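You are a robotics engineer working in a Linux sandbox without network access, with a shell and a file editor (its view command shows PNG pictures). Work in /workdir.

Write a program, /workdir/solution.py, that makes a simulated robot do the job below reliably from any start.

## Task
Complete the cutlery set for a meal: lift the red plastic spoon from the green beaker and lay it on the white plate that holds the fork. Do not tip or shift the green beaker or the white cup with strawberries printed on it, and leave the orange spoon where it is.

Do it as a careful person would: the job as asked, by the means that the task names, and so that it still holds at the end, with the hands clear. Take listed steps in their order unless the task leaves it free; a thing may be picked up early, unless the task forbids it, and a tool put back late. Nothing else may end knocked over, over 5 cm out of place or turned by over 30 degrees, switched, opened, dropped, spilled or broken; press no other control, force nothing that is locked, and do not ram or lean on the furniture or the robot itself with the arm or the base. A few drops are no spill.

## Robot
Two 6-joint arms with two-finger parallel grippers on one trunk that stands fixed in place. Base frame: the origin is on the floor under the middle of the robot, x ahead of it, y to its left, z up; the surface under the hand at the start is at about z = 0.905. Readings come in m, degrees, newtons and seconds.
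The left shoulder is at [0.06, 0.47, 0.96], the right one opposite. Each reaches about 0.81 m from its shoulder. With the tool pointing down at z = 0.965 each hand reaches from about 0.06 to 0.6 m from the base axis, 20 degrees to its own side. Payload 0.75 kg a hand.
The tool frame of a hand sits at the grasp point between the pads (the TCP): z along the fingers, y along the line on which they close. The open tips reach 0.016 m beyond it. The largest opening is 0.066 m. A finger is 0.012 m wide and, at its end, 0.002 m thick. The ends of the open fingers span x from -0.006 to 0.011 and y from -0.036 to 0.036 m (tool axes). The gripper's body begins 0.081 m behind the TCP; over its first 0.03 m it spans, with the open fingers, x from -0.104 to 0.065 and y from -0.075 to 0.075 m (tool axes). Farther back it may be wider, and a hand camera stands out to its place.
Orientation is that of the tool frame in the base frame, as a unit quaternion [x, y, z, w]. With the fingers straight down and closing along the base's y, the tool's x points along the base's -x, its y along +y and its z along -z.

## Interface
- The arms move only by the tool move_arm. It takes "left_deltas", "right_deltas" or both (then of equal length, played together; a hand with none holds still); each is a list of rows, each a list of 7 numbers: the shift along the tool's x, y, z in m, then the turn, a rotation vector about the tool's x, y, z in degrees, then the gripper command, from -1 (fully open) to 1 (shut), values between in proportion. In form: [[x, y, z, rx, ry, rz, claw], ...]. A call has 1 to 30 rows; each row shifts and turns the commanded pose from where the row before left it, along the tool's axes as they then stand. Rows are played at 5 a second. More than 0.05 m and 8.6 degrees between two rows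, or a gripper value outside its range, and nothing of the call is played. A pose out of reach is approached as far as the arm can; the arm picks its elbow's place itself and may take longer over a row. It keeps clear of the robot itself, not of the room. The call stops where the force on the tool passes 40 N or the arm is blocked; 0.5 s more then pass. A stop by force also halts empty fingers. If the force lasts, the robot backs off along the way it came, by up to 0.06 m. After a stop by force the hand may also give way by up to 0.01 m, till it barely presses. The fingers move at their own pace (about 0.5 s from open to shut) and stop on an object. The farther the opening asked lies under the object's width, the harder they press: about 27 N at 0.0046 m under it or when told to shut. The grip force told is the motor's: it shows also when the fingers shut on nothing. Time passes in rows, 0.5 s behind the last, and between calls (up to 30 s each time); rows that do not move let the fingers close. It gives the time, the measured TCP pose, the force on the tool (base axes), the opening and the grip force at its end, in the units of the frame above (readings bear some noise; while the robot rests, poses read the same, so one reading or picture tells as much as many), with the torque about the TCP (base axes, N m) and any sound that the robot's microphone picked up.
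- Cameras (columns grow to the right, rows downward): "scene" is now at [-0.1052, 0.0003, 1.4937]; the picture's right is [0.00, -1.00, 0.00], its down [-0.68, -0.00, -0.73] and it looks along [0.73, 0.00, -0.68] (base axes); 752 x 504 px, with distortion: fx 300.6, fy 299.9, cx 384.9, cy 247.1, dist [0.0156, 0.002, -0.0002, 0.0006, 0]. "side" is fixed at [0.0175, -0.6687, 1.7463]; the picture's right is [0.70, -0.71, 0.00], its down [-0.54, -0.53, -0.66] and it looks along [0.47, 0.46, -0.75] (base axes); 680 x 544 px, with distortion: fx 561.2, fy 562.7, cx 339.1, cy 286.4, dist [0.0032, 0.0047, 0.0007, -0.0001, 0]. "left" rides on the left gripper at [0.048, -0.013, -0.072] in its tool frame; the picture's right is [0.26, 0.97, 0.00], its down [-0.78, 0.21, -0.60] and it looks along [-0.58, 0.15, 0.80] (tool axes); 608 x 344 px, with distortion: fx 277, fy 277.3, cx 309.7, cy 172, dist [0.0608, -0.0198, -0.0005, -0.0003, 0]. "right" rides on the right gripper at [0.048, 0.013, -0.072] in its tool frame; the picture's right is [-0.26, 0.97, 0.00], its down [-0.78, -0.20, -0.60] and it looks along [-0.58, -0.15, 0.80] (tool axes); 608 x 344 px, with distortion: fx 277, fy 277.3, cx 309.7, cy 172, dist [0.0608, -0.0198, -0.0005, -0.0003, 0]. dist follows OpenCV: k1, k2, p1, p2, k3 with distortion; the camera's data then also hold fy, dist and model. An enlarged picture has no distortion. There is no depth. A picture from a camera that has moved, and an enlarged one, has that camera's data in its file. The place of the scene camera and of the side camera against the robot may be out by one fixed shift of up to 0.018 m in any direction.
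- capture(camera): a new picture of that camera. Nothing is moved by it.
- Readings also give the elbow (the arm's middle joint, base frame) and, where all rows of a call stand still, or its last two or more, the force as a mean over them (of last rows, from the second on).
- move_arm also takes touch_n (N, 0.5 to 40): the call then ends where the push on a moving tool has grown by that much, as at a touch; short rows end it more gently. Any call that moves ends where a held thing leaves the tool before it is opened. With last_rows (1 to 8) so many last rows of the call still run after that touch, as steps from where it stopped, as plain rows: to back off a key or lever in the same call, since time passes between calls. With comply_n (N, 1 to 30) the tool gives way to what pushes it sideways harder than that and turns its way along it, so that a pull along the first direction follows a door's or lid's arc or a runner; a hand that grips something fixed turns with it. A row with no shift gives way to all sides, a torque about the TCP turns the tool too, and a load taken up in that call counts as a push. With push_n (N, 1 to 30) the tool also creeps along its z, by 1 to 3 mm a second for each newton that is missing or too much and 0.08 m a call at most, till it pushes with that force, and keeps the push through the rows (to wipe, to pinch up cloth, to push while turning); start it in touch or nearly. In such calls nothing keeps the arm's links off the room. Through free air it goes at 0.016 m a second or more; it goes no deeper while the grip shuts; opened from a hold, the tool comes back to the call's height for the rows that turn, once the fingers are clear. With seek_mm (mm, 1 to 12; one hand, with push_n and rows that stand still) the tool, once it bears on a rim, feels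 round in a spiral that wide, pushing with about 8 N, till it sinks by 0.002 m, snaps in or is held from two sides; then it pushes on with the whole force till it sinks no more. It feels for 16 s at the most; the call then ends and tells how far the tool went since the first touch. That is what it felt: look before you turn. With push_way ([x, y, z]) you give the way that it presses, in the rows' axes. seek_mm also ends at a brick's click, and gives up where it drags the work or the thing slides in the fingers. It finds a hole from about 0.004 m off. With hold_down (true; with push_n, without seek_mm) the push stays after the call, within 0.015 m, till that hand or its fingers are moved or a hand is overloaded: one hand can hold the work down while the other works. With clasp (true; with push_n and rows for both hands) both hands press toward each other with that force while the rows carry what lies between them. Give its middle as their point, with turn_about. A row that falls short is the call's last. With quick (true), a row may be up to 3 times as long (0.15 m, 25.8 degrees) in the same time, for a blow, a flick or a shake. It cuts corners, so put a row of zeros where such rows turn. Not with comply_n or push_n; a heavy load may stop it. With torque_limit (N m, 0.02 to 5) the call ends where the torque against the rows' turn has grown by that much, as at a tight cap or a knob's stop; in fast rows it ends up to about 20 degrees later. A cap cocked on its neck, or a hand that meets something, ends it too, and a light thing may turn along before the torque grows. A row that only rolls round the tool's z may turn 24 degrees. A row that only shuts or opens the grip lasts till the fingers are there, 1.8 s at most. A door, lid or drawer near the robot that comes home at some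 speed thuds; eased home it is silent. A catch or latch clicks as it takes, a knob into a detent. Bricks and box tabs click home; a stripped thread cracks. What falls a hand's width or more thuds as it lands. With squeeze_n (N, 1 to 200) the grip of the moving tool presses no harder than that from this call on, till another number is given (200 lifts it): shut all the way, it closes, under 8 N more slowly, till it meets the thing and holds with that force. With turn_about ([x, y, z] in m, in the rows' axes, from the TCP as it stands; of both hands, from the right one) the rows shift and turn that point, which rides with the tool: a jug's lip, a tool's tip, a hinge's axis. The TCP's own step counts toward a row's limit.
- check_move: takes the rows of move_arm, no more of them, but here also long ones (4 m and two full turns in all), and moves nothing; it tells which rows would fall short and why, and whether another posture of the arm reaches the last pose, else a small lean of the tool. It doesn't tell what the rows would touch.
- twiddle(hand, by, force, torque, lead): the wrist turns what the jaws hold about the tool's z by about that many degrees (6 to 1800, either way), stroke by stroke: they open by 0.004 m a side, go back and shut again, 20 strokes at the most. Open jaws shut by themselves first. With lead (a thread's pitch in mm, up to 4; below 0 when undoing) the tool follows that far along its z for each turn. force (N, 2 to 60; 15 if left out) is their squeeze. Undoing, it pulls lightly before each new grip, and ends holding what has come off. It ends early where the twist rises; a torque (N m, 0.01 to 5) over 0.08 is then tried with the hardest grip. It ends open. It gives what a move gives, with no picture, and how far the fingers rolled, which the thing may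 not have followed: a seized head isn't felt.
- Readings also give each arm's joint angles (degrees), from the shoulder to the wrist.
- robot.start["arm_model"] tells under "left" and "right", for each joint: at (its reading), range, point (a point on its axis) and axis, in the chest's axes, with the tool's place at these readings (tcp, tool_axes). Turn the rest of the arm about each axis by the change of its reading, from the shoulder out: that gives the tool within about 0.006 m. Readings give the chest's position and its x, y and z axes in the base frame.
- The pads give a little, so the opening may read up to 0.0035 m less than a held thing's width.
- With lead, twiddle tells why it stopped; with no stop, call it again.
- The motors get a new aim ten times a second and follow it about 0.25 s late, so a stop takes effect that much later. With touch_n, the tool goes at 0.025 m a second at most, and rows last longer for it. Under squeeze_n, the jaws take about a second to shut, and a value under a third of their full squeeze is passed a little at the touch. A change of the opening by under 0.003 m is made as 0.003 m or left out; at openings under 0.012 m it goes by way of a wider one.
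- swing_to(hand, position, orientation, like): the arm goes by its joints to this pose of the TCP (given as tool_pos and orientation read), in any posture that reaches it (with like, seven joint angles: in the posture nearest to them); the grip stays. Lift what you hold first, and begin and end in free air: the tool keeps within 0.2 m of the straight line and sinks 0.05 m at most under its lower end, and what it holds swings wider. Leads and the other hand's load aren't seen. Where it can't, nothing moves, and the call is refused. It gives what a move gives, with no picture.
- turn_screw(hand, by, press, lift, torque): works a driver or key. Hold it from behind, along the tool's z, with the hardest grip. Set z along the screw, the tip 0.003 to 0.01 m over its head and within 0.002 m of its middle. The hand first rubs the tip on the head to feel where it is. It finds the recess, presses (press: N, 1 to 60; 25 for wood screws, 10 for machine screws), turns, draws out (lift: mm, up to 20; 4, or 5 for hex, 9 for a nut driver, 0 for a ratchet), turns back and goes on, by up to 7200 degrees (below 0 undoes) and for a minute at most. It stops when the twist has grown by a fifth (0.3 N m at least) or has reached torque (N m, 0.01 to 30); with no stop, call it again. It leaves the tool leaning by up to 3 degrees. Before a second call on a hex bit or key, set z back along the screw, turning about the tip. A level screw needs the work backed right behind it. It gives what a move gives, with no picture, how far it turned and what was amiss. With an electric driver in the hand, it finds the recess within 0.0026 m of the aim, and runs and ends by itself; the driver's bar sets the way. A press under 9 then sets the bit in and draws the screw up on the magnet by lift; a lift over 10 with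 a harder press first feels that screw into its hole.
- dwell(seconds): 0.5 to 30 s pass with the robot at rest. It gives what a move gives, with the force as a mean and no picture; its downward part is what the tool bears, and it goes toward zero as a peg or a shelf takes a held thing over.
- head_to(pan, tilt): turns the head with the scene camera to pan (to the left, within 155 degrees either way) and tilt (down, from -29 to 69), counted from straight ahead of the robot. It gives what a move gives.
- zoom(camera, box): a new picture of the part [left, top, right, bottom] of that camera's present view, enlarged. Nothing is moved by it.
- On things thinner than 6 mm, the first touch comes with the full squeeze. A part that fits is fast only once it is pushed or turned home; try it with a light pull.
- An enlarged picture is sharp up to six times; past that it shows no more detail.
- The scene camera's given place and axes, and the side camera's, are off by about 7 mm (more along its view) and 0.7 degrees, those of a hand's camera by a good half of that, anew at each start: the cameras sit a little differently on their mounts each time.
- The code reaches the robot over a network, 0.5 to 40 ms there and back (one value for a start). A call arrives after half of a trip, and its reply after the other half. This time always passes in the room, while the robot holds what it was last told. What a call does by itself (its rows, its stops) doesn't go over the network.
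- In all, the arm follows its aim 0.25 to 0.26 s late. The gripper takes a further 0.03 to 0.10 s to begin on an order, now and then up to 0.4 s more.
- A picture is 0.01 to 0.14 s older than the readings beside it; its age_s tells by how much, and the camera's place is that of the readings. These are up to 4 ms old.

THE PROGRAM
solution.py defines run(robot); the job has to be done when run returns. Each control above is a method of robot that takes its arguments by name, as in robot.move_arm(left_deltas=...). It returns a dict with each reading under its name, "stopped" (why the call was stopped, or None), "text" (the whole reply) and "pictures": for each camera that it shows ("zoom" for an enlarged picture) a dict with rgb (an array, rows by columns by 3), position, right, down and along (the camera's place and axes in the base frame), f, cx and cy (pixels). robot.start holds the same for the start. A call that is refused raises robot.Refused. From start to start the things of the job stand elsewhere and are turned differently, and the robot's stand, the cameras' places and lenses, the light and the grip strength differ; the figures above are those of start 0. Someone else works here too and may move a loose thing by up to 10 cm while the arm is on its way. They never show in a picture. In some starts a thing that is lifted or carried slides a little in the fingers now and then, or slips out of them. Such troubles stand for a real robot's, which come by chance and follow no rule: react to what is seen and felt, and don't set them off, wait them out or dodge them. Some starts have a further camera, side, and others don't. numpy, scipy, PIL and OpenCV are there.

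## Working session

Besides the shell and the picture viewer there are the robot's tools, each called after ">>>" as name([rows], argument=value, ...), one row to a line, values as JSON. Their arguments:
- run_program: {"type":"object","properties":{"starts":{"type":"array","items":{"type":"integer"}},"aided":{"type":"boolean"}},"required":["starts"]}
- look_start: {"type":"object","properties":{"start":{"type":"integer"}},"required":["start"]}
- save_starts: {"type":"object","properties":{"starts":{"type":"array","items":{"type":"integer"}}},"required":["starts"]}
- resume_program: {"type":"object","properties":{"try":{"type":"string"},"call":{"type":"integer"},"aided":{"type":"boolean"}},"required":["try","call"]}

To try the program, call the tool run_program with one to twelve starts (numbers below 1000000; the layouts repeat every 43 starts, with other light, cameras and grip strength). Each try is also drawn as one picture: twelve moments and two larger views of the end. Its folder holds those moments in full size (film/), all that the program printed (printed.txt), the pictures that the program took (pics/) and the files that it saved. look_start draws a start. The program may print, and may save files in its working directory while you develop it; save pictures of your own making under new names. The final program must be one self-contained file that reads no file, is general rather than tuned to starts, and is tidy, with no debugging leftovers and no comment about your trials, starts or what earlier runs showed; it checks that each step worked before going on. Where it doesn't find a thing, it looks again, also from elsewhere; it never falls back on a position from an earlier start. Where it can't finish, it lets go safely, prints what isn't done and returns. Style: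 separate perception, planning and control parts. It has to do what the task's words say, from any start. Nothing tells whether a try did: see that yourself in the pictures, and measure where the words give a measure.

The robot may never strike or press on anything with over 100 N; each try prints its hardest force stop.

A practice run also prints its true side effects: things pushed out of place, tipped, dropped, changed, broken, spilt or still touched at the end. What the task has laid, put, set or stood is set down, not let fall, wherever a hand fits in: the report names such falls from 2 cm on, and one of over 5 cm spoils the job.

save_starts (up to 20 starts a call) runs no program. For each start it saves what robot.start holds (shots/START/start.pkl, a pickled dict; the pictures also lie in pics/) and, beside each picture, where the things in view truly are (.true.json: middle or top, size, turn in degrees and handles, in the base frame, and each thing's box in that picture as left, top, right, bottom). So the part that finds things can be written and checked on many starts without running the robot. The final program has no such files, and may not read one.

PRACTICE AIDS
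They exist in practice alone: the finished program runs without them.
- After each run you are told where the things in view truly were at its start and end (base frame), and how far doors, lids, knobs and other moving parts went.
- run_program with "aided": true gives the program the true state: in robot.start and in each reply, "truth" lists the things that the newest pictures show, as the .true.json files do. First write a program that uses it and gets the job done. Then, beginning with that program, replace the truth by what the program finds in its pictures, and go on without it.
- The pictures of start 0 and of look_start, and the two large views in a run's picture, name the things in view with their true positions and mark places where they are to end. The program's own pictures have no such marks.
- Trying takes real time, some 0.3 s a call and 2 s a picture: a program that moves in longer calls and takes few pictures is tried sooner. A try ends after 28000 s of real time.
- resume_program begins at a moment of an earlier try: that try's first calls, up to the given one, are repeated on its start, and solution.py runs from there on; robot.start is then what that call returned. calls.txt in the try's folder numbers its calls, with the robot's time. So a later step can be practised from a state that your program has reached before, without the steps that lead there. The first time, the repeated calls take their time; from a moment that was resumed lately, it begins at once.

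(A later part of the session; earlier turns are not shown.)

```bash
cd /workdir && cat dev/src/d_ctl.py
```

```text
# ======================================================================================
# Control
# ======================================================================================

GENTLE_SQUEEZE, FULL_SQUEEZE = 4, 200


class Arm:
    """Drives one soft arm by joint targets and keeps track of what it holds."""
    # How far the aim has to lead a joint whose angle is to grow, or to shrink.
    LEAD_GROWING = np.array([0.05, -0.5, 0.0, 0.0, 0.1, 0.0]) * DEG
    LEAD_SHRINKING = np.array([-0.05, -2.4, -0.7, 0.0, -0.1, 0.0]) * DEG

    def __init__(self, robot, side):
        self.robot, self.side, self.kin = robot, side, Kinematics(side)
        self.note(robot.start)
        self.aim, self.opening_aim = self.joints, FULL_OPENING
        self.grip = None  # the held spoon's pose in the tool frame
        self.rest = self.kin.solve(shift(0.27, self.kin.shoulder[1], 1.14) @ turn('y', np.pi))
        self.mount = CameraMount()
        self.mount.learn(View(robot.start['pictures'][side]), self.reading, self.opening)

    def note(self, reply):
        self.joints = np.delete(reply[f'{self.side}_joint angles'], 2) * self.kin.mirror * DEG
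        self.opening = reply[f'{self.side}_opening']
        self.reading = shift(*reply[f'{self.side}_tool_pos'])
        self.reading[:3, :3] = Rotation.from_quat(reply[f'{self.side}_orientation']).as_matrix()

    @property
    def tool(self):
        return self.kin.correction @ self.reading

    @property
    def load(self):
        return None if self.grip is None else carry(self.grip, SPOON_AXIS)

    def posture_for(self, tool):
        """The posture for a tool pose close to the present one."""
        q = self.kin.nearest(tool, self.joints)
        if np.linalg.norm((self.kin.tool(q) - tool)[:3, 3]) > 0.004:
            raise Setback(f'the {self.side} hand cannot reach there')
        return q

    # ---- Moving ---------------------------------------------------------------------

    def swing(self, q):
        """Sets the robot's own aim outright, so that it agrees with the one kept here."""
        tool = inverse(self.kin.correction) @ self.kin.tool(q)
        self.note(self.robot.swing_to(hand=self.side, position=tool[:3, 3].tolist(),
                                      orientation=Rotation.from_matrix(tool[:3, :3]).as_quat().tolist(),
                                      like=np.insert(q * self.kin.mirror / DEG, 2, 0).tolist()))
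        self.aim = q

    def play(self, twists, **options):
        claw = 1 - 2 * self.opening_aim / FULL_OPENING
        rows = [[*map(float, t[:3]), *map(float, t[3:] / DEG), claw] for t in twists]
        reply = self.robot.move_arm(**{f'{self.side}_deltas': rows}, **options)
        self.note(reply)
        return reply['stopped']

    def steps_along(self, path):
        tools = self.kin.tool(np.array(path))
        return np.array([twist_of(step) for step in inverse(tools[:-1]) @ tools[1:]])

    def follow(self, aims, stride):
        """Leads the aim through these postures; tells whether it got through unstopped."""
        path = [self.aim]
        for q in aims:
            steps = 8 * self.steps_along(np.linspace(path[-1], q, 9))
            count = max(np.linalg.norm(steps[:, :3], axis=1).max() / stride,
                        np.linalg.norm(steps[:, 3:], axis=1).max() / (8 * DEG))
            path += list(np.linspace(path[-1], q, int(count) + 2)[1:])
        for k in range(0, len(path) - 1, 30):
            stopped = self.play(self.steps_along(path[k:k + 31]))
            self.aim = path[k:k + 31][-1]
            if stopped:
                print(f'The {self.side} arm was stopped: {stopped}')
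                self.aim = self.joints
                if self.grip is not None:
                    self.check_grip()
                return False
        return True

    def move(self, waypoints, stride=0.03):
        """Takes the joints through the waypoints, each time taking up their slack first."""
        aims, here, lead = [], self.joints, self.aim - self.joints
        for q in waypoints:
            lead = np.where(q > here + 0.06 * DEG, np.maximum(lead, self.LEAD_GROWING),
                            np.where(q < here - 0.06 * DEG, np.minimum(lead, self.LEAD_SHRINKING), lead))
            if np.abs(q - here).max() > 0.06 * DEG:
                aims += [here + lead, q + lead]
            here = q
        return self.follow(aims, stride)

    def settle(self, q, within, stride=0.012):
        """Goes a short way to the posture and corrects what the joints fall short."""
        for _ in range(5):
            miss = twist_of(inverse(self.kin.tool(q)) @ self.kin.tool(self.joints))
            if np.linalg.norm(miss[:3]) < within and np.linalg.norm(miss[3:]) < 1.2 * DEG:
                return
            self.move([q], stride)

    def travel(self, goal, gap_of):
        for _ in range(3):
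            if self.move(plan_route(self.kin, self.joints, goal, gap_of)):
                return
        raise Setback(f'the {self.side} arm does not get through')

    def slide(self, way):
        """Shifts the hand along a straight line, as well as the joints' ranges allow."""
        self.move([self.kin.nearest(shift(*(k * way)) @ self.tool, self.joints) for k in (0.3, 0.6, 1)], 0.015)

    def rise(self, height):
        goal = self.kin.raised(self.joints, height)
        for _ in range(4):
            if self.move([goal], 0.015):
                return

    def touch_down(self, expected):
        """Lowers the hand by the shoulder till it stops following, within the expected way."""
        def lag():
            return self.tool[2, 3] - self.kin.tool(self.aim)[2, 3]

        lowest = self.tool[2, 3] - expected - 0.025
        self.move([self.kin.raised(self.joints, -0.004)], 0.006)
        free_lag = lag()
        while self.kin.tool(self.aim)[2, 3] + free_lag > lowest:
            if not self.follow([self.kin.raised(self.aim, -0.004)], 0.006) or lag() - free_lag > 0.005:
                return
        raise Setback('no surface was felt where it should be')

    def ease_off(self):
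        """Takes the fingertips just clear of the surface on which they bear."""
        clear = self.tool[2, 3] + 0.0008
        self.move([self.kin.raised(self.joints, 0.001)], 0.012)
        for _ in range(8):
            if self.tool[2, 3] > clear:
                return
            self.follow([self.kin.raised(self.aim, 0.002)], 0.006)

    # ---- The gripper and its camera -------------------------------------------------

    def open_to(self, opening):
        self.opening_aim = opening
        self.play(np.zeros((3, 6)))

    def shut(self):
        """Closes the fingers slowly, so that a light thing is not flicked away."""
        self.opening_aim = 0.0
        self.play(np.zeros((8, 6)), squeeze_n=GENTLE_SQUEEZE)
        self.play(np.zeros((3, 6)), squeeze_n=FULL_SQUEEZE)

    def view(self):
        view = View(self.robot.capture(camera=self.side)['pictures'][self.side])
        if self.opening_aim >= GRASP_OPENING:
            self.mount.learn(view, self.reading, self.opening)
        return self.mount.set_right(view).moved(self.kin.correction)

    def covers(self):
        return [carry(self.tool, piece) for piece in finger_pieces(self.opening)]

    def locate_by(self, things, doubt, least_match):
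        """Corrects the hand's pose, which may be off by doubt, by its view of the things."""
        sigma = spread(doubt, 280 * doubt, 280 * doubt, doubt)
        held = [] if self.grip is None else [carry(self.tool @ self.grip, piece) for piece in SPOON.pieces]
        fit = search_outlines(self.view(), things, self.tool, sigma, 6000 * doubt + 9, self.covers() + held)
        jump = np.linalg.norm(carry(fit.correction, [things[0].place])[0] - things[0].place)
        if fit.match < least_match or jump > 4 * doubt:
            return None
        self.kin.correction = fit.correction @ self.kin.correction
        return fit

    def check_grip(self, guesses=None):
        """Looks how the spoon sits in the fingers; a Setback if it is not there."""
        view, guesses = self.view(), guesses or [self.grip]
        along = np.r_[0.006, 1e-4, 1e-4, 10 * DEG, 1e-3, 1e-3]
        swivel = 10 if self.opening > 2 * HANDLE_WIDTH[1] else 2  # a round bowl may sit askew
        play = np.r_[0.004, 0.001, 0.004, np.array([swivel, 12, swivel]) * DEG]
        fit = max((search_outlines(view, [SPOON.at(self.tool @ guess, along)], self.tool @ shift(*PINCH),
                                   play, 40, self.covers()) for guess in guesses),
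                  key=lambda fit: round(fit.match, 1))
        if fit.match > 0.55:
            self.grip = inverse(fit.correction @ self.tool) @ fit.things[0].pose
        elif self.opening > 0.0012:
            self.grip = guesses[0]
        else:
            self.grip = None
            raise Setback(f'the {self.side} hand does not hold the spoon')


MOST_STEPS, MOST_SETBACKS = 24, 8


class Job:
    """The steps of the task, each checked, and begun anew where it did not work."""

    def __init__(self, robot):
        self.robot = robot
        self.arms = {side: Arm(robot, side) for side in ('left', 'right')}
        self.scene = None
        self.survey_shift = np.zeros(2)  # what the hands have learnt of the fixed cameras' error
        self.laid = False
        self.setbacks = 0
        self.tried = []  # grasps that failed on the spoon where it now lies

    @property
    def holder(self):
        return next((arm for arm in self.arms.values() if arm.grip is not None), None)

    def other(self, arm):
        return self.arms[OTHER_SIDE[arm.side]]

    def room_for(self, arm):
        other = self.other(arm)
        further = np.vstack([carry(other.tool, points_of(hand_boxes(other.side, 0.012))),
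                             other.kin.forearm(other.joints)]
                            + ([] if other.grip is None else [carry(other.tool, other.load)]))
        return lambda q: free_gap(self.scene, arm.kin, q, arm.load, (other.side, other.tool, further))

    def travel(self, arm, q):
        arm.kin.correction = np.eye(4)
        arm.travel(q, self.room_for(arm))

    def park(self, arm):
        if np.abs(arm.joints - arm.rest).max() > 5 * DEG:
            self.travel(arm, arm.rest)
            arm.swing(arm.rest)
        if arm.opening_aim < FULL_OPENING:
            arm.open_to(FULL_OPENING)

    # ---- Looking --------------------------------------------------------------------

    def picture_of(self, camera, area):
        """An enlarged view of an area of the counter."""
        whole = View(self.robot.capture(camera=camera)['pictures'][camera])
        corners = whole.project(np.stack(combos(*np.transpose(area), (COUNTER_Z, COUNTER_Z + 0.1)), -1))
        box = np.clip([corners.min(0), corners.max(0)], 0, whole.size).astype(int)
        picture = self.robot.zoom(camera=camera, box=box.ravel().tolist())['pictures']['zoom']
        return View(picture).moved(shift(*self.survey_shift))

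    def viewpoints(self):
        """Views of the counter: the usual one first, then from elsewhere."""
        self.robot.head_to(pan=0, tilt=42)
        yield self.picture_of('scene', [[0.4, -0.46], [0.82, 0.42]])
        yield self.picture_of('scene', WORK_AREA)
        if 'side' in self.robot.start['pictures']:
            yield self.picture_of('side', WORK_AREA)
        for arm in self.arms.values():
            above = shift(0.46, -0.12 * arm.kin.sign, 1.24) @ turn('z', 0.3 * arm.kin.sign) @ turn('y', 172 * DEG)
            self.travel(arm, arm.kin.solve(above))
            view = arm.view()
            self.park(arm)
            yield view

    def survey(self):
        for arm in self.arms.values():
            self.park(arm)
        scene = Scene()
        for view in self.viewpoints():
            scene.complete_from(view)
            if not scene.missing():
                if self.scene and np.linalg.norm(scene.spoon.place - self.scene.spoon.place) > 0.04:
                    self.tried = []
                self.scene = scene
                return
        raise Setback(f'not found: {", ".join(scene.missing())}')

    # ---- Taking the spoon -----------------------------------------------------------

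    @staticmethod
    def sight(arm, things, doubt, least_match):
        """Sets the hand's pose right against the spoon, which is the first of the things."""
        fit = arm.locate_by(things, doubt, least_match)
        if fit is None:
            raise Setback(f'the {arm.side} hand does not see the spoon where it should be')
        things[0] = fit.things[0].at(fit.things[0].pose, things[0].sigma / 2)

    def look_for(self, arm, grasp, things):
        self.travel(arm, plan_look(arm.kin, things, grasp, self.room_for(arm), self.setbacks))
        self.sight(arm, things, 0.015, 0.6)

    def close_on(self, arm, grasp, things):
        """Brings the open fingers round the spoon, by sight, and shuts them."""
        def approach(back, within, stride):
            arm.settle(arm.posture_for(things[0].pose @ grasp.tool(back)), within, stride)

        arm.opening_aim = GRASP_OPENING
        approach(0.05, 0.02, 0.02)
        approach(0.035, 0.004, 0.012)
        way_out = arm.joints
        try:
            self.sight(arm, things, 0.006, 0.45)
            approach(0.016, 0.002, 0.012)
            self.sight(arm, things, 0.003, 0.35)
            tips = carry(things[0].pose @ grasp.tool(), fingertips(GRASP_OPENING))
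            if (tips[:, 2] > self.scene.floor(tips) + 0.001).all():
                approach(0.002, 0.0015, 0.006)
                self.sight(arm, things, 0.002, 0.3)
                approach(0, 0.002, 0.006)
            else:
                arm.touch_down(0.008)
        except Setback:
            arm.move([way_out], 0.012)
            raise
        arm.shut()

    def choose_grasp(self):
        """A spoon that seems just out of reach may be nearer than the survey has it."""
        for _ in range(4):
            choice = plan_pick(self.scene, [arm.kin for arm in self.arms.values()], self.tried)
            if choice:
                return self.arms[choice[0].side], choice[1]
            self.scene.move(shift(-0.012))
        raise Setback('no hand can reach the red spoon safely')

    def pick(self):
        scene, surveyed = self.scene, self.scene.spoon.place
        arm, grasp = self.choose_grasp()
        self.tried.append(grasp)
        things = [scene.spoon.at(scene.spoon.pose, spread(0.003, 2, *UNEVENNESS[scene.support])),
                  scene.beaker if scene.by_beaker else scene.plate.at(scene.plate.pose, spread(0.004, 0))]
        self.look_for(arm, grasp, things)
        scene.spoon = things[0]
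        choice = plan_pick(scene, [arm.kin], near=grasp)
        if not choice:
            raise Setback(f'seen from near, the spoon is out of reach for the {arm.side} hand')
        grasp, self.laid = choice[1], False
        try:
            self.close_on(arm, grasp, things)
            if scene.support == 'bottom':
                middle = scene.beaker.place - carry(things[0].pose, SPOON_AXIS)[0]
                arm.slide(np.r_[middle[:2], BEAKER_HEIGHT])
        finally:
            arm.rise(0.08)
        reached = carry(inverse(arm.kin.correction), [scene.spoon.place])[0]
        self.survey_shift += (reached - surveyed)[:2]
        scene.move(shift(*(reached - scene.spoon.place)[:2]))
        arm.check_grip([inverse(way.tool()) for way in (grasp.squared(), grasp)])
        scene.support, self.tried = 'hand', []

    def hand_over(self, giver, posture, grasp):
        taker = self.other(giver)
        self.travel(giver, posture)
        giver.settle(posture, 0.005)
        giver.check_grip()
        fingers = [carry(inverse(giver.grip), piece) for piece in finger_pieces(giver.opening)]
        things = [replace(SPOON.at(giver.tool @ giver.grip), screens=fingers)]
        self.look_for(taker, grasp, things)
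        self.close_on(taker, grasp, things)
        try:
            taker.check_grip([inverse(grasp.tool())])
        except Setback:
            self.withdraw(taker, inverse(grasp.tool()))
            raise
        self.withdraw(giver, giver.grip)
        self.park(giver)
        taker.check_grip([inverse(grasp.squared().tool()), taker.grip])

    @staticmethod
    def withdraw(arm, grip):
        """Opens a hand and backs it off the spoon, which the other hand holds."""
        away = np.array([0, 0, -1.0]) + grip[:3, 0] * grip[2, 0] / 2
        arm.grip = None
        arm.open_to(max(0.034, arm.opening + 0.016))
        arm.slide(0.07 * arm.tool[:3, :3] @ away)

    # ---- Laying it down -------------------------------------------------------------

    def follow_plate(self):
        """Looks whether the plate has been moved, and takes its new place if so."""
        place = self.scene.plate.place
        found = find_plate(self.picture_of('scene', [place[:2] - 0.23, place[:2] + 0.23]))
        if found is None or np.linalg.norm(found[0].place - place) < 0.012:
            return False
        self.scene.plate, self.scene.fork_y = found
        return True

    def lay(self, arm, spots_of):
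        def hover():
            cost, tool = plan_lay(self.scene, arm.kin, arm.grip, spots_of(self.scene))
            if not np.isfinite(cost):
                raise Setback('the spoon cannot be laid down as it is held')
            self.travel(arm, arm.kin.raised(arm.kin.solve(tool), 0.1))
            return tool

        tool, before = hover(), arm.load
        arm.check_grip()
        if self.follow_plate() or np.abs(arm.load - before).max() > 0.01:
            tool = hover()
        arm.locate_by([self.scene.plate], 0.015, 0.6)
        try:
            arm.settle(arm.kin.raised(arm.posture_for(tool), 0.025), 0.005)
            arm.touch_down(0.025)
        except Setback:
            arm.rise(0.1)
            raise
        arm.ease_off()
        arm.grip = None
        arm.open_to(arm.opening + 0.016)
        arm.rise(0.08)

    # ---- The whole ------------------------------------------------------------------

    def bring_to_plate(self, arm):
        """One step toward the plate: laying the spoon there, or getting it to the other hand."""
        other = self.other(arm)
        self.park(other)
        arm.kin.correction = np.eye(4)
        laying = plan_lay(self.scene, arm.kin, arm.grip, plate_spots(self.scene))[0]
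        if laying > 3.5:
            passing, *how = plan_hand_over(self.scene, arm.kin, arm.grip, other.kin, self.setbacks)
            if passing + 1.5 < laying:
                return self.hand_over(arm, *how)
        self.lay(arm, plate_spots if np.isfinite(laying) else counter_spots)
        self.laid = np.isfinite(laying)

    def step(self):
        """Takes the next step; tells whether the job is seen to be done."""
        if self.holder:
            self.bring_to_plate(self.holder)
            return False
        self.survey()
        if self.laid and self.scene.spoon_is_on_plate:
            return True
        self.pick()
        return False

    def attempt(self, action, *args):
        try:
            return action(*args)
        except (Setback, self.robot.Refused) as why:
            print(f'Setback: {why}')
            self.setbacks += 1

    def give_up(self):
        """Sets the spoon down, if it is held, and takes the hands away."""
        for spots_of in (plate_spots, counter_spots):
            if self.holder:
                self.attempt(self.lay, self.holder, spots_of)
        for arm in self.arms.values():
            if arm.grip is None:
                self.attempt(self.park, arm)
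        print('Not done: the red spoon has not been laid on the plate.')

    def carry_out(self):
        for arm in self.arms.values():
            self.attempt(arm.swing, arm.rest)
        for _ in range(MOST_STEPS):
            if self.attempt(self.step):
                print('The red spoon lies on the plate.')
                return
            if self.setbacks > MOST_SETBACKS:
                break
        self.give_up()


def run(robot):
    Job(robot).carry_out()
```

```bash
cd /workdir && cat dev/src/b_perc.py
```

```text
# ======================================================================================
# Perception
# ======================================================================================

def ramp(value, low, high):
    return np.clip((value - low) / (high - low), 0, 1)


class View:
    """A picture with its camera, split into how much each pixel looks like each colour."""

    def __init__(self, picture):
        self.origin = np.array(picture['position'], float)
        self.axes = np.array([picture['right'], picture['down'], picture['along']], float)
        self.focal = np.array([picture['f'], picture.get('fy', picture['f'])])
        self.centre = np.array([picture['cx'], picture['cy']]) - 0.5
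        self.distortion = list(picture.get('dist', (0, 0)))[:2]
        self.size = np.array(picture['rgb'].shape[1::-1])
        rgb = cv2.GaussianBlur(np.asarray(picture['rgb'], np.float32), (0, 0), 0.8) + 1
        tints = (rgb / rgb.mean(2, keepdims=True))[::4, ::4].reshape(-1, 3)
        cast = np.median(np.vstack([tints[np.ptp(tints, axis=1) < 0.25], np.ones((1, 3), np.float32)]), 0)
        r, g, b = np.moveaxis(rgb / cast, 2, 0)
        grey = np.minimum(np.minimum(r, g), b)
        yellow = np.maximum(g - b, 0)
        self.likeness = {
            'red': ramp((r - g - 1.5 * yellow) / (r + 20), 0.07, 0.27),
            'green': ramp((g - np.maximum(r, b) - 0.7 * np.maximum(r - b, 0)) / (g + 20), 0.1, 0.3),
            'orange': ramp((r - g) / (r + 20), 0.2, 0.35) * ramp(yellow / (r + 20), 0.08, 0.18),
            'white': ramp(grey / np.percentile(grey, 97), 0.35, 0.6)}
        # Edges are placed on plain channel sums, in which blur does not move them.
        self.signal = {'red': r - g, 'green': g - (r + b) / 2, 'white': (r + g + b) / 3}

    def moved(self, pose):
        """Moves the camera rigidly, to set its place right."""
        self.origin, self.axes = carry(pose, [self.origin])[0], self.axes @ pose[:3, :3].T
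        return self

    def project(self, points):
        p = (points - self.origin) @ self.axes.T
        xy = p[..., :2] / np.maximum(p[..., 2:], 0.02)
        r2 = np.minimum((xy ** 2).sum(-1, keepdims=True), 2.0)
        k1, k2 = self.distortion
        return self.centre + self.focal * xy * (1 + r2 * (k1 + r2 * k2))

    def cast_to(self, pixels, z):
        """Where the rays of these pixels meet the level z (distortion left aside)."""
        rays = np.c_[(pixels - self.centre) / self.focal, np.ones(len(pixels))] @ self.axes
        return self.origin + rays * (z - self.origin[2]) / np.minimum(rays[:, 2:], -1e-3)

    def shows(self, pixels, margin=0):
        return ((pixels >= margin) & (pixels <= self.size - 1 - margin)).all(-1)

    @staticmethod
    def sample(image, pixels):
        return map_coordinates(image, [pixels[..., 1], pixels[..., 0]], order=1)

    def share(self, colour, poses, points):
        """For each pose, the share of its points that fall on the colour."""
        return self.sample(self.likeness[colour], self.project(carry(poses, points))).mean(-1)

    def seeds(self, colour, z, step):
        """Places in the work area at which the level z shows the colour."""
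        v, u = np.nonzero(self.likeness[colour] > 0.6)
        places = np.unique(np.round(self.cast_to(np.c_[u, v], z)[:, :2] / step), axis=0) * step
        return places[((places > WORK_AREA[0]) & (places < WORK_AREA[1])).all(1)]

    def facing(self, places):
        """Poses on the counter whose x points at the camera."""
        to_camera = self.origin[:2] - places
        return shift(*places.T, COUNTER_Z) @ turn('z', np.arctan2(*to_camera.T[::-1]))


WORK_AREA = np.array([[0.28, -0.58], [0.88, 0.48]])


# ---- Fitting outlines ---------------------------------------------------------------

def hull_of(pixels):
    return cv2.convexHull(pixels.astype(np.float32), returnPoints=False)[:, 0]


def outward(edges):
    return np.c_[edges[:, 1], -edges[:, 0]] / np.maximum(np.hypot(*edges.T), 1e-9)[:, None]


def outside_by(polygon, pixels):
    normals = outward(np.roll(polygon, -1, 0) - polygon)
    return (pixels @ normals.T - (polygon * normals).sum(1)).max(-1)


def outlines(view, things, covers):
    """For each thing, points on its visible outline and their normals in the picture.

    Things come nearest first; covers are point sets that hide what lies behind them.
    """
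    def polygon(points):
        pixels = view.project(points)
        order = hull_of(pixels)
        return points[order], pixels[order]

    hiding = [(polygon(points)[1], 4.0) for points in covers]
    result = []
    for thing in things:
        hiding += [(polygon(carry(thing.pose, piece))[1], 4.0) for piece in thing.screens]
        hulls = [polygon(carry(thing.pose, piece)) for piece in thing.pieces]
        points, normals = [], []
        for corners, pixels in hulls:
            edges = np.roll(pixels, -1, 0) - pixels
            run = np.r_[0, np.cumsum(np.hypot(*edges.T))]
            spacing = np.clip(run[-1] / 80, 2.0, 8.0)
            along = np.interp(np.arange(0, run[-1], spacing), run, np.arange(len(run)))
            k = np.minimum(along.astype(int), len(edges) - 1)
            p = corners[k] + (along - k)[:, None] * (np.roll(corners, -1, 0) - corners)[k]
            seen = view.project(p)
            free = view.shows(seen, 4) & ((p - view.origin) @ view.axes[2] > 0.03)
            for other, margin in hiding + [(h[1], 1.0) for h in hulls if h[1] is not pixels]:
                free &= outside_by(other, seen) > margin
            points.append(p[free])
            normals.append(outward(edges)[k][free])
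        hiding += [(h[1], 3.0) for h in hulls]
        result.append((np.vstack(points), np.vstack(normals)))
    return result


def best_slide(view, things, lines, reach):
    """The shift in the picture that lays the outlines best on borders of their colours."""
    steps = np.arange(-reach, reach + 1, 3.0)
    slides = np.stack(combos(steps, steps), -1)
    score = np.zeros(len(slides))
    for thing, (points, normals) in zip(things, lines):
        likeness = cv2.GaussianBlur(view.likeness[thing.colour], (0, 0), 2.0)
        pixels = view.project(points[::2]) + slides[:, None]
        inner, outer = pixels - 4 * normals[::2], pixels + 6 * normals[::2]
        score += ((view.sample(likeness, inner) - view.sample(likeness, outer))
                  * view.shows(outer)).sum(1)
    return slides[np.argmax(score * (1 - 0.2 * (slides ** 2).sum(1) / reach ** 2))]


def find_edges(view, colour, pixels, normals, reach):
    """How far along each normal the colour ends, and whether it ends there at all."""
    steps = np.arange(-reach - 3, reach + 3.1, 0.5)
    line = pixels[:, None] + steps[:, None] * normals[:, None]
    signal, likeness = view.sample(view.signal[colour], line), view.sample(view.likeness[colour], line)
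    drop = signal[:, 4:-8] - signal[:, 8:-4]
    border = (np.maximum(likeness[:, :-12], likeness[:, 3:-9]) - likeness[:, 12:]) * view.shows(line[:, 12:])
    steps = steps[6:-6]
    crest = (drop > 4) & (drop >= np.roll(drop, 1, 1)) & (drop >= np.roll(drop, -1, 1))
    score = crest * np.sqrt(np.abs(drop)) * ramp(border, 0.1, 0.4) / (1 + (steps / reach) ** 2)
    rows, peak = np.arange(len(pixels)), np.clip(score.argmax(1), 1, len(steps) - 2)
    before, top, after = (drop[rows, peak + k] for k in (-1, 0, 1))
    fine = np.clip((after - before) / np.maximum(2 * (2 * top - before - after), 1e-6), -1, 1)
    return steps[peak] + 0.5 * fine, score[rows, peak] > 1


@dataclass
class Fit:
    things: list
    correction: np.ndarray  # takes the camera from where it is read to where it is
    quality: list           # for each thing, the share of its visible outline that was met
    seen: list              # for each thing, the number of outline points in view

    @property
    def match(self):
        return np.dot(self.quality, self.seen) / max(sum(self.seen), 20)


def fit_outlines(view, things, mount, mount_sigma, reach, covers=(), start=0.0):
    """Moves the things and the camera, each within its sigma, till the outlines match.

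    The camera moves with the frame mount; reach is the largest miss expected, in pixels.
    """
    sigma = np.concatenate([mount_sigma] + [thing.sigma for thing in things])
    state = np.zeros((len(things) + 1, 6))
    state[0] = start

    def current():
        correction = mount @ motion(state[0]) @ inverse(mount)
        poses = [thing.pose @ motion(x) for thing, x in zip(things, state[1:])]
        return correction, poses, [t.at(inverse(correction) @ p) for t, p in zip(things, poses)]

    def lever(frame, points, pull):
        return np.c_[pull @ frame[:3, :3], np.cross(points - frame[:3, 3], pull) @ frame[:3, :3]]

    slide = best_slide(view, things, outlines(view, things, covers), reach) if reach > 8 else 0.0
    for search in np.clip(reach * np.array([.4, .4, .25, .25, .15, .1, .06, 0, 0, 0]), 3, 24).round():
        correction, poses, apparent = current()
        rows, misses, quality, seen = [], [], [], []
        for k, (points, normals) in enumerate(outlines(view, apparent, covers)):
            pixels = view.project(points)
            miss, found = find_edges(view, things[k].colour, pixels + slide, normals, search)
            pull = np.stack([((view.project(points + 1e-4 * e) - pixels) * normals).sum(1) / 1e-4
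                             for e in np.eye(3)], 1)
            row = np.zeros((len(points),) + state.shape)
            row[:, 0], row[:, k + 1] = -lever(mount, points, pull), lever(apparent[k].pose, points, pull)
            rows.append(row.reshape(len(points), state.size)[found])
            misses.append((miss + (slide * normals).sum(1))[found])
            quality.append((found & (np.abs(miss) < 2)).sum() / max(len(points), 1))
            seen.append(len(points))
        rows, misses, step = np.vstack(rows) * sigma, np.concatenate(misses), np.zeros(state.size)
        for scale in (None, search / 2, search / 3, search / 3):
            weight = 1 / (1 + ((misses - rows @ step) / scale) ** 2) if scale else np.ones(len(misses))
            weighted = rows.T * weight / search ** 2
            step = np.linalg.solve(weighted @ rows + np.eye(state.size),
                                   weighted @ misses - state.ravel() / sigma)
        state += (step * sigma).reshape(state.shape)
        slide = 0.0
    correction, poses, _ = current()
    return Fit([t.at(p) for t, p in zip(things, poses)], correction, quality, seen)


def search_outlines(view, things, mount, mount_sigma, reach, covers):
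    """Fits from several starts, each turned about the first thing, till one matches well."""
    centre = carry(inverse(mount), [things[0].place])[0]
    turns = np.random.default_rng(0).normal(size=(10, 3)) * mount_sigma[3:]
    best = None
    for rotation in np.vstack([np.zeros(3), turns]):
        fit = fit_outlines(view, things, mount, mount_sigma, reach, covers,
                           np.r_[np.cross(centre, rotation), rotation])
        best = fit if best is None or fit.match > best.match else best
        if best.match > 0.88:
            break
    return best


class CameraMount:
    """Learns how far a hand camera sits off its given place, from the fingertips it shows."""
    ACROSS, ALONG = np.arange(-0.009, 0.0091, 0.0006), np.arange(-0.014, 0.0141, 0.002)

    def __init__(self):
        self.shifts = np.stack(combos(self.ACROSS, self.ACROSS, self.ALONG), -1)  # camera axes
        self.score = -0.003 * ((self.shifts / (0.003, 0.003, 0.005)) ** 2).sum(1)

    def learn(self, view, tool, opening):
        shade = np.log(view.signal['white'] + 25)
        points, normals = [], []
        for side in (1, -1):
            corners = carry(tool, finger_edge(opening, side))
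            across = outward(np.diff(view.project(corners), axis=0))
            for k, share in enumerate((np.linspace(0.3, 0.93, 12), np.linspace(0.2, 0.8, 6),
                                       np.linspace(0.07, 0.7, 12))):
                points += list(corners[k] + share[:, None] * (corners[k + 1] - corners[k]))
                normals += [1.5 * across[k]] * len(share)
        pixels = view.project(np.array(points) - (self.shifts @ view.axes)[:, None])
        step = np.abs(view.sample(shade, pixels + normals) - view.sample(shade, pixels - normals))
        self.score += np.tanh(step / 0.6).mean(1)

    def set_right(self, view):
        weight = np.exp((self.score - self.score.max()) / (0.02 * self.score.max()))
        return view.moved(shift(*(weight @ self.shifts / weight.sum() @ view.axes)))


# ---- Finding the things on the counter ----------------------------------------------

def refine(view, *things, height_sigma=0.002):
    """Fits things to a survey picture, whose camera may sit a little high or low."""
    return fit_outlines(view, things, shift(*view.origin), spread(0, 0, z=height_sigma), 8)


def wall_points(radius, heights, angles):
    a, z = combos(np.array(angles) * DEG, heights)
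    return np.c_[radius * np.cos(a), radius * np.sin(a), z]


def find_beaker(view):
    places = view.seeds('green', COUNTER_Z + BEAKER_HEIGHT / 2, 0.004)
    if not len(places):
        return None
    poses, heights = view.facing(places), np.linspace(0.008, 0.075, 6)
    inner = np.vstack([wall_points(0.024, heights, (-80, -40, 0, 40, 80)), ring(0.027, 0.083, count=12)])
    outer = np.vstack([wall_points(0.04, heights, (-90, 90)), wall_points(0.036, [0], (-30, 0, 30))])
    score = view.share('green', poses, inner) - 0.7 * view.share('green', poses, outer)
    fit = refine(view, BEAKER.at(shift(*places[score.argmax()], COUNTER_Z), spread(0.01, 0)))
    return fit.things[0] if score.max() > 0.6 and fit.quality[0] > 0.5 else None


def find_cup(view):
    """The white cup, by its two rows of prints; its x points where the orange spoon leans."""
    upper, lower = 0.068, 0.032
    berries = view.facing(view.seeds('red', COUNTER_Z + upper, 0.003))
    if not len(berries):
        return None
    poses = berries[:, None] @ turn('z', np.arange(-20, 21, 4) * DEG) @ shift(-CUP_RADIUS)
    poses, tall = poses.reshape(-1, 4, 4), np.array([-0.005, 0, 0.005])
    prints = np.vstack([wall_points(CUP_RADIUS, upper + tall, (-44, -40, -36, -4, 0, 4, 36, 40, 44)),
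                        wall_points(CUP_RADIUS, lower + tall, (-60, -24, -20, -16, 16, 20, 24, 60))])
    gaps = np.vstack([wall_points(CUP_RADIUS, [upper, 0.053, 0.088], (-20, 20)),
                      wall_points(CUP_RADIUS, [lower, 0.05, 0.014], (-40, 0, 40))])
    score = (view.share('red', poses, prints) - view.share('red', poses, gaps)
             + 0.7 * view.share('white', poses, ring(CUP_RADIUS - 0.002, CUP_HEIGHT))
             - 0.3 * view.share('white', poses, ring(CUP_RADIUS + 0.007, CUP_HEIGHT)))
    if score.max() < 0.85:
        return None
    cup = CUP.at(poses[score.argmax()])
    yaws = cup.pose @ turn('z', np.arange(0, 360, 4) * DEG)
    rod = np.linspace(*ORANGE_SPOON, 12)
    aside = 0.01 * view.axes[0]
    flanks = [view.share('orange', shift(*(side * aside)) @ yaws, rod) for side in (1, -1)]
    return cup.at(yaws[np.argmax(view.share('orange', yaws, rod) - 0.4 * sum(flanks))])


def find_plate(view):
    """The plate, with its x along the fork on it, and the fork's y.

    The plate's known size also sets the camera's height right for the other searches.
    """
    places = view.seeds('white', COUNTER_Z + PLATE_HEIGHT, 0.008)
    if not len(places):
        return None
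    poses = shift(*places.T, COUNTER_Z)
    score = (view.share('white', poses, ring(PLATE_RADIUS - 0.012, PLATE_HEIGHT))
             - view.share('white', poses, ring(PLATE_RADIUS + 0.012, PLATE_HEIGHT)))
    fit = refine(view, PLATE.at(poses[score.argmax()], spread(0.01, 0)), height_sigma=0.012)
    if score.max() < 0.45 or fit.quality[0] < 0.4:
        return None
    plate = fit.things[0]
    view.moved(fit.correction)
    inside = np.zeros(view.size[::-1], np.uint8)
    border = view.project(carry(plate.pose, ring(PLATE_RADIUS - 0.008, PLATE_HEIGHT)))
    cv2.fillConvexPoly(inside, border.round().astype(np.int32), 1)
    inside[cv2.dilate(view.likeness['red'] + view.likeness['green'], np.ones((9, 9))) > 0.3] = 0
    relief = cv2.morphologyEx(view.signal['white'], cv2.MORPH_GRADIENT, np.ones((5, 5)))
    relief = (ramp(relief, 10, 40) * inside).astype(np.float32)
    yaw, offset = combos(np.arange(-90, 90, 4) * DEG, np.arange(-0.1, 0.1, 0.004))
    lines = turn('z', yaw) @ shift(y=offset, z=0.012)
    strip = np.stack(combos(np.linspace(-0.12, 0.12, 40), (-0.005, 0, 0.005), [0]), -1)
    score = view.sample(relief, view.project(carry(plate.pose @ lines, strip))).mean(1)
    if score.max() < 0.1:
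        return None
    return plate.at(plate.pose @ turn('z', yaw[score.argmax()])), offset[score.argmax()]


# How far the spoon's tilt (degrees) and height may differ from those expected on each support.
UNEVENNESS = {'rim': (0.7, 0.0007), 'floor': (2, 0.001), 'bottom': (4, 0.003)}


def spoon_contrast(view, poses):
    x = np.linspace(-0.025, 0.068, 12)
    bowl = ring(0.014, 0.002, 0.007, BOWL_X, 8)
    around = np.vstack([np.c_[x, side * np.full(12, 0.012), 0 * x] for side in (1, -1)]
                       + [ring(0.031, 0, 0.021, BOWL_X, 10)[1:], [[0.082, 0, 0]] * 3])
    inner = np.vstack([np.c_[x, 0 * x, 0 * x], bowl])
    return view.share('red', poses, inner) - view.share('red', poses, around)


def come_to_rest(scene, pose):
    """The spoon at this place and heading, as it would lie on the counter or the plate."""
    level = shift(*pose[:2, 3]) @ turn('z', np.arctan2(pose[1, 0], pose[0, 0]))
    poses = level @ turn('y', np.arange(-20, 21) * DEG)
    underside = carry(poses, SPOON_UNDERSIDE)
    poses = shift(z=(scene.floor(underside) - underside[..., 2]).max(1)) @ poses
    return poses[carry(poses, [SPOON_WEIGHT])[:, 0, 2].argmin()]


def find_spoon(view, scene):
    """The red spoon and what it rests on: the beaker's 'rim', its 'bottom', or the 'floor'."""
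    yaws = np.arange(0, 360, 5) * DEG

    def lying(z, step, keep=lambda places: slice(None)):
        places = view.seeds('red', z, step)
        places = places[keep(places)]
        k, yaw = combos(np.arange(len(places)), yaws)
        return shift(*places[k].T, z) @ turn('z', yaw) @ shift(-BOWL_X)

    def over_beaker(places):
        return np.hypot(*(places - scene.beaker.place[:2]).T) < BEAKER_RADIUS + 0.01

    def along_ray(pose, z):
        ray = pose[:3, 3] - view.origin
        return shift(*(ray * (z - pose[2, 3]) / ray[2])) @ pose

    def ways_to_lie(pose):
        """On top of whatever is there, or flat on the counter and under the plate's rim."""
        flat = along_ray(pose, COUNTER_Z + 0.003)
        for _ in range(3):
            pose = come_to_rest(scene, along_ray(pose, come_to_rest(scene, pose)[2, 3]))
        apart = np.linalg.norm(carry(flat, SPOON_AXIS) - scene.plate.place, axis=1).min()
        return [pose] + [flat] * bool(PLATE_RADIUS - 0.04 < apart < PLATE_RADIUS + 0.01)

    yaw, steep, out = combos(yaws, np.arange(45, 70, 4) * DEG, (0, 0.004, 0.008))
    standing = turn('z', yaw) @ shift(out - 0.022, 0, 0.005) @ turn('y', -steep) @ shift(SPOON_END)
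    guesses = {'rim': lying(COUNTER_Z + BEAKER_HEIGHT + 0.003, 0.004, over_beaker),
               'floor': lying(COUNTER_Z + 0.01, 0.006),
               'bottom': scene.beaker.pose @ standing}
    best, best_quality = (None, None), 0.55
    for support, poses in guesses.items():
        if not len(poses):
            continue
        guess = poses[spoon_contrast(view, poses).argmax()]
        for pose in ways_to_lie(guess) if support == 'floor' else [guess]:
            things = [scene.spoon_at(pose, spread(0.006, 5, *UNEVENNESS[support]))]
            if support != 'floor':
                things.append(scene.beaker.at(scene.beaker.pose, spread(0.003, 0)))
            fit = refine(view, *things)
            if fit.quality[0] > best_quality:
                best, best_quality = (fit.things[0], support), fit.quality[0]
    return best


@dataclass
class Scene:
    plate: Thing = None
    fork_y: float = 0.0
    beaker: Thing = None
    cup: Thing = None
    spoon: Thing = None
    support: str = None

    def missing(self):
        return [name for name in ('plate', 'beaker', 'cup', 'spoon') if getattr(self, name) is None]

    def complete_from(self, view):
        """Looks in this view for whatever has not been found yet."""
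        found = find_plate(view)
        if found and self.plate is None:
            self.plate, self.fork_y = found
        self.beaker = self.beaker or find_beaker(view)
        self.cup = self.cup or find_cup(view)
        if self.plate and self.beaker and not self.spoon:
            self.spoon, self.support = find_spoon(view, self)

    @property
    def by_beaker(self):
        return self.support in ('rim', 'bottom')

    @property
    def spoon_is_on_plate(self):
        reach = np.linalg.norm((self.spoon.points - self.plate.place)[:, :2], axis=1).max()
        return self.support == 'floor' and reach < PLATE_RADIUS - 0.005

    def spoon_at(self, pose, sigma):
        """The spoon at this pose; where it lies on the counter, the plate may hide part of it."""
        screens = [carry(inverse(pose), self.plate.points)] * bool(pose[2, 3] < COUNTER_Z + PLATE_FLOOR)
        return replace(SPOON.at(pose, sigma), screens=screens)

    def move(self, pose):
        for thing in (self.plate, self.beaker, self.cup, self.spoon):
            thing.pose = pose @ thing.pose

    def floor(self, points):
        """Height of the counter, or of the plate on it, under the points."""
        r = np.hypot(*np.moveaxis(points[..., :2] - self.plate.place[:2], -1, 0))
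        return COUNTER_Z + np.interp(r, (0.075, PLATE_RADIUS - 0.01, PLATE_RADIUS, PLATE_RADIUS + 0.002),
                                     (PLATE_FLOOR, PLATE_HEIGHT, PLATE_HEIGHT, 0))

    @property
    def fork(self):
        return carry(self.plate.pose, [[x, self.fork_y, 0.012] for x in (-PLATE_RADIUS, PLATE_RADIUS)])
```

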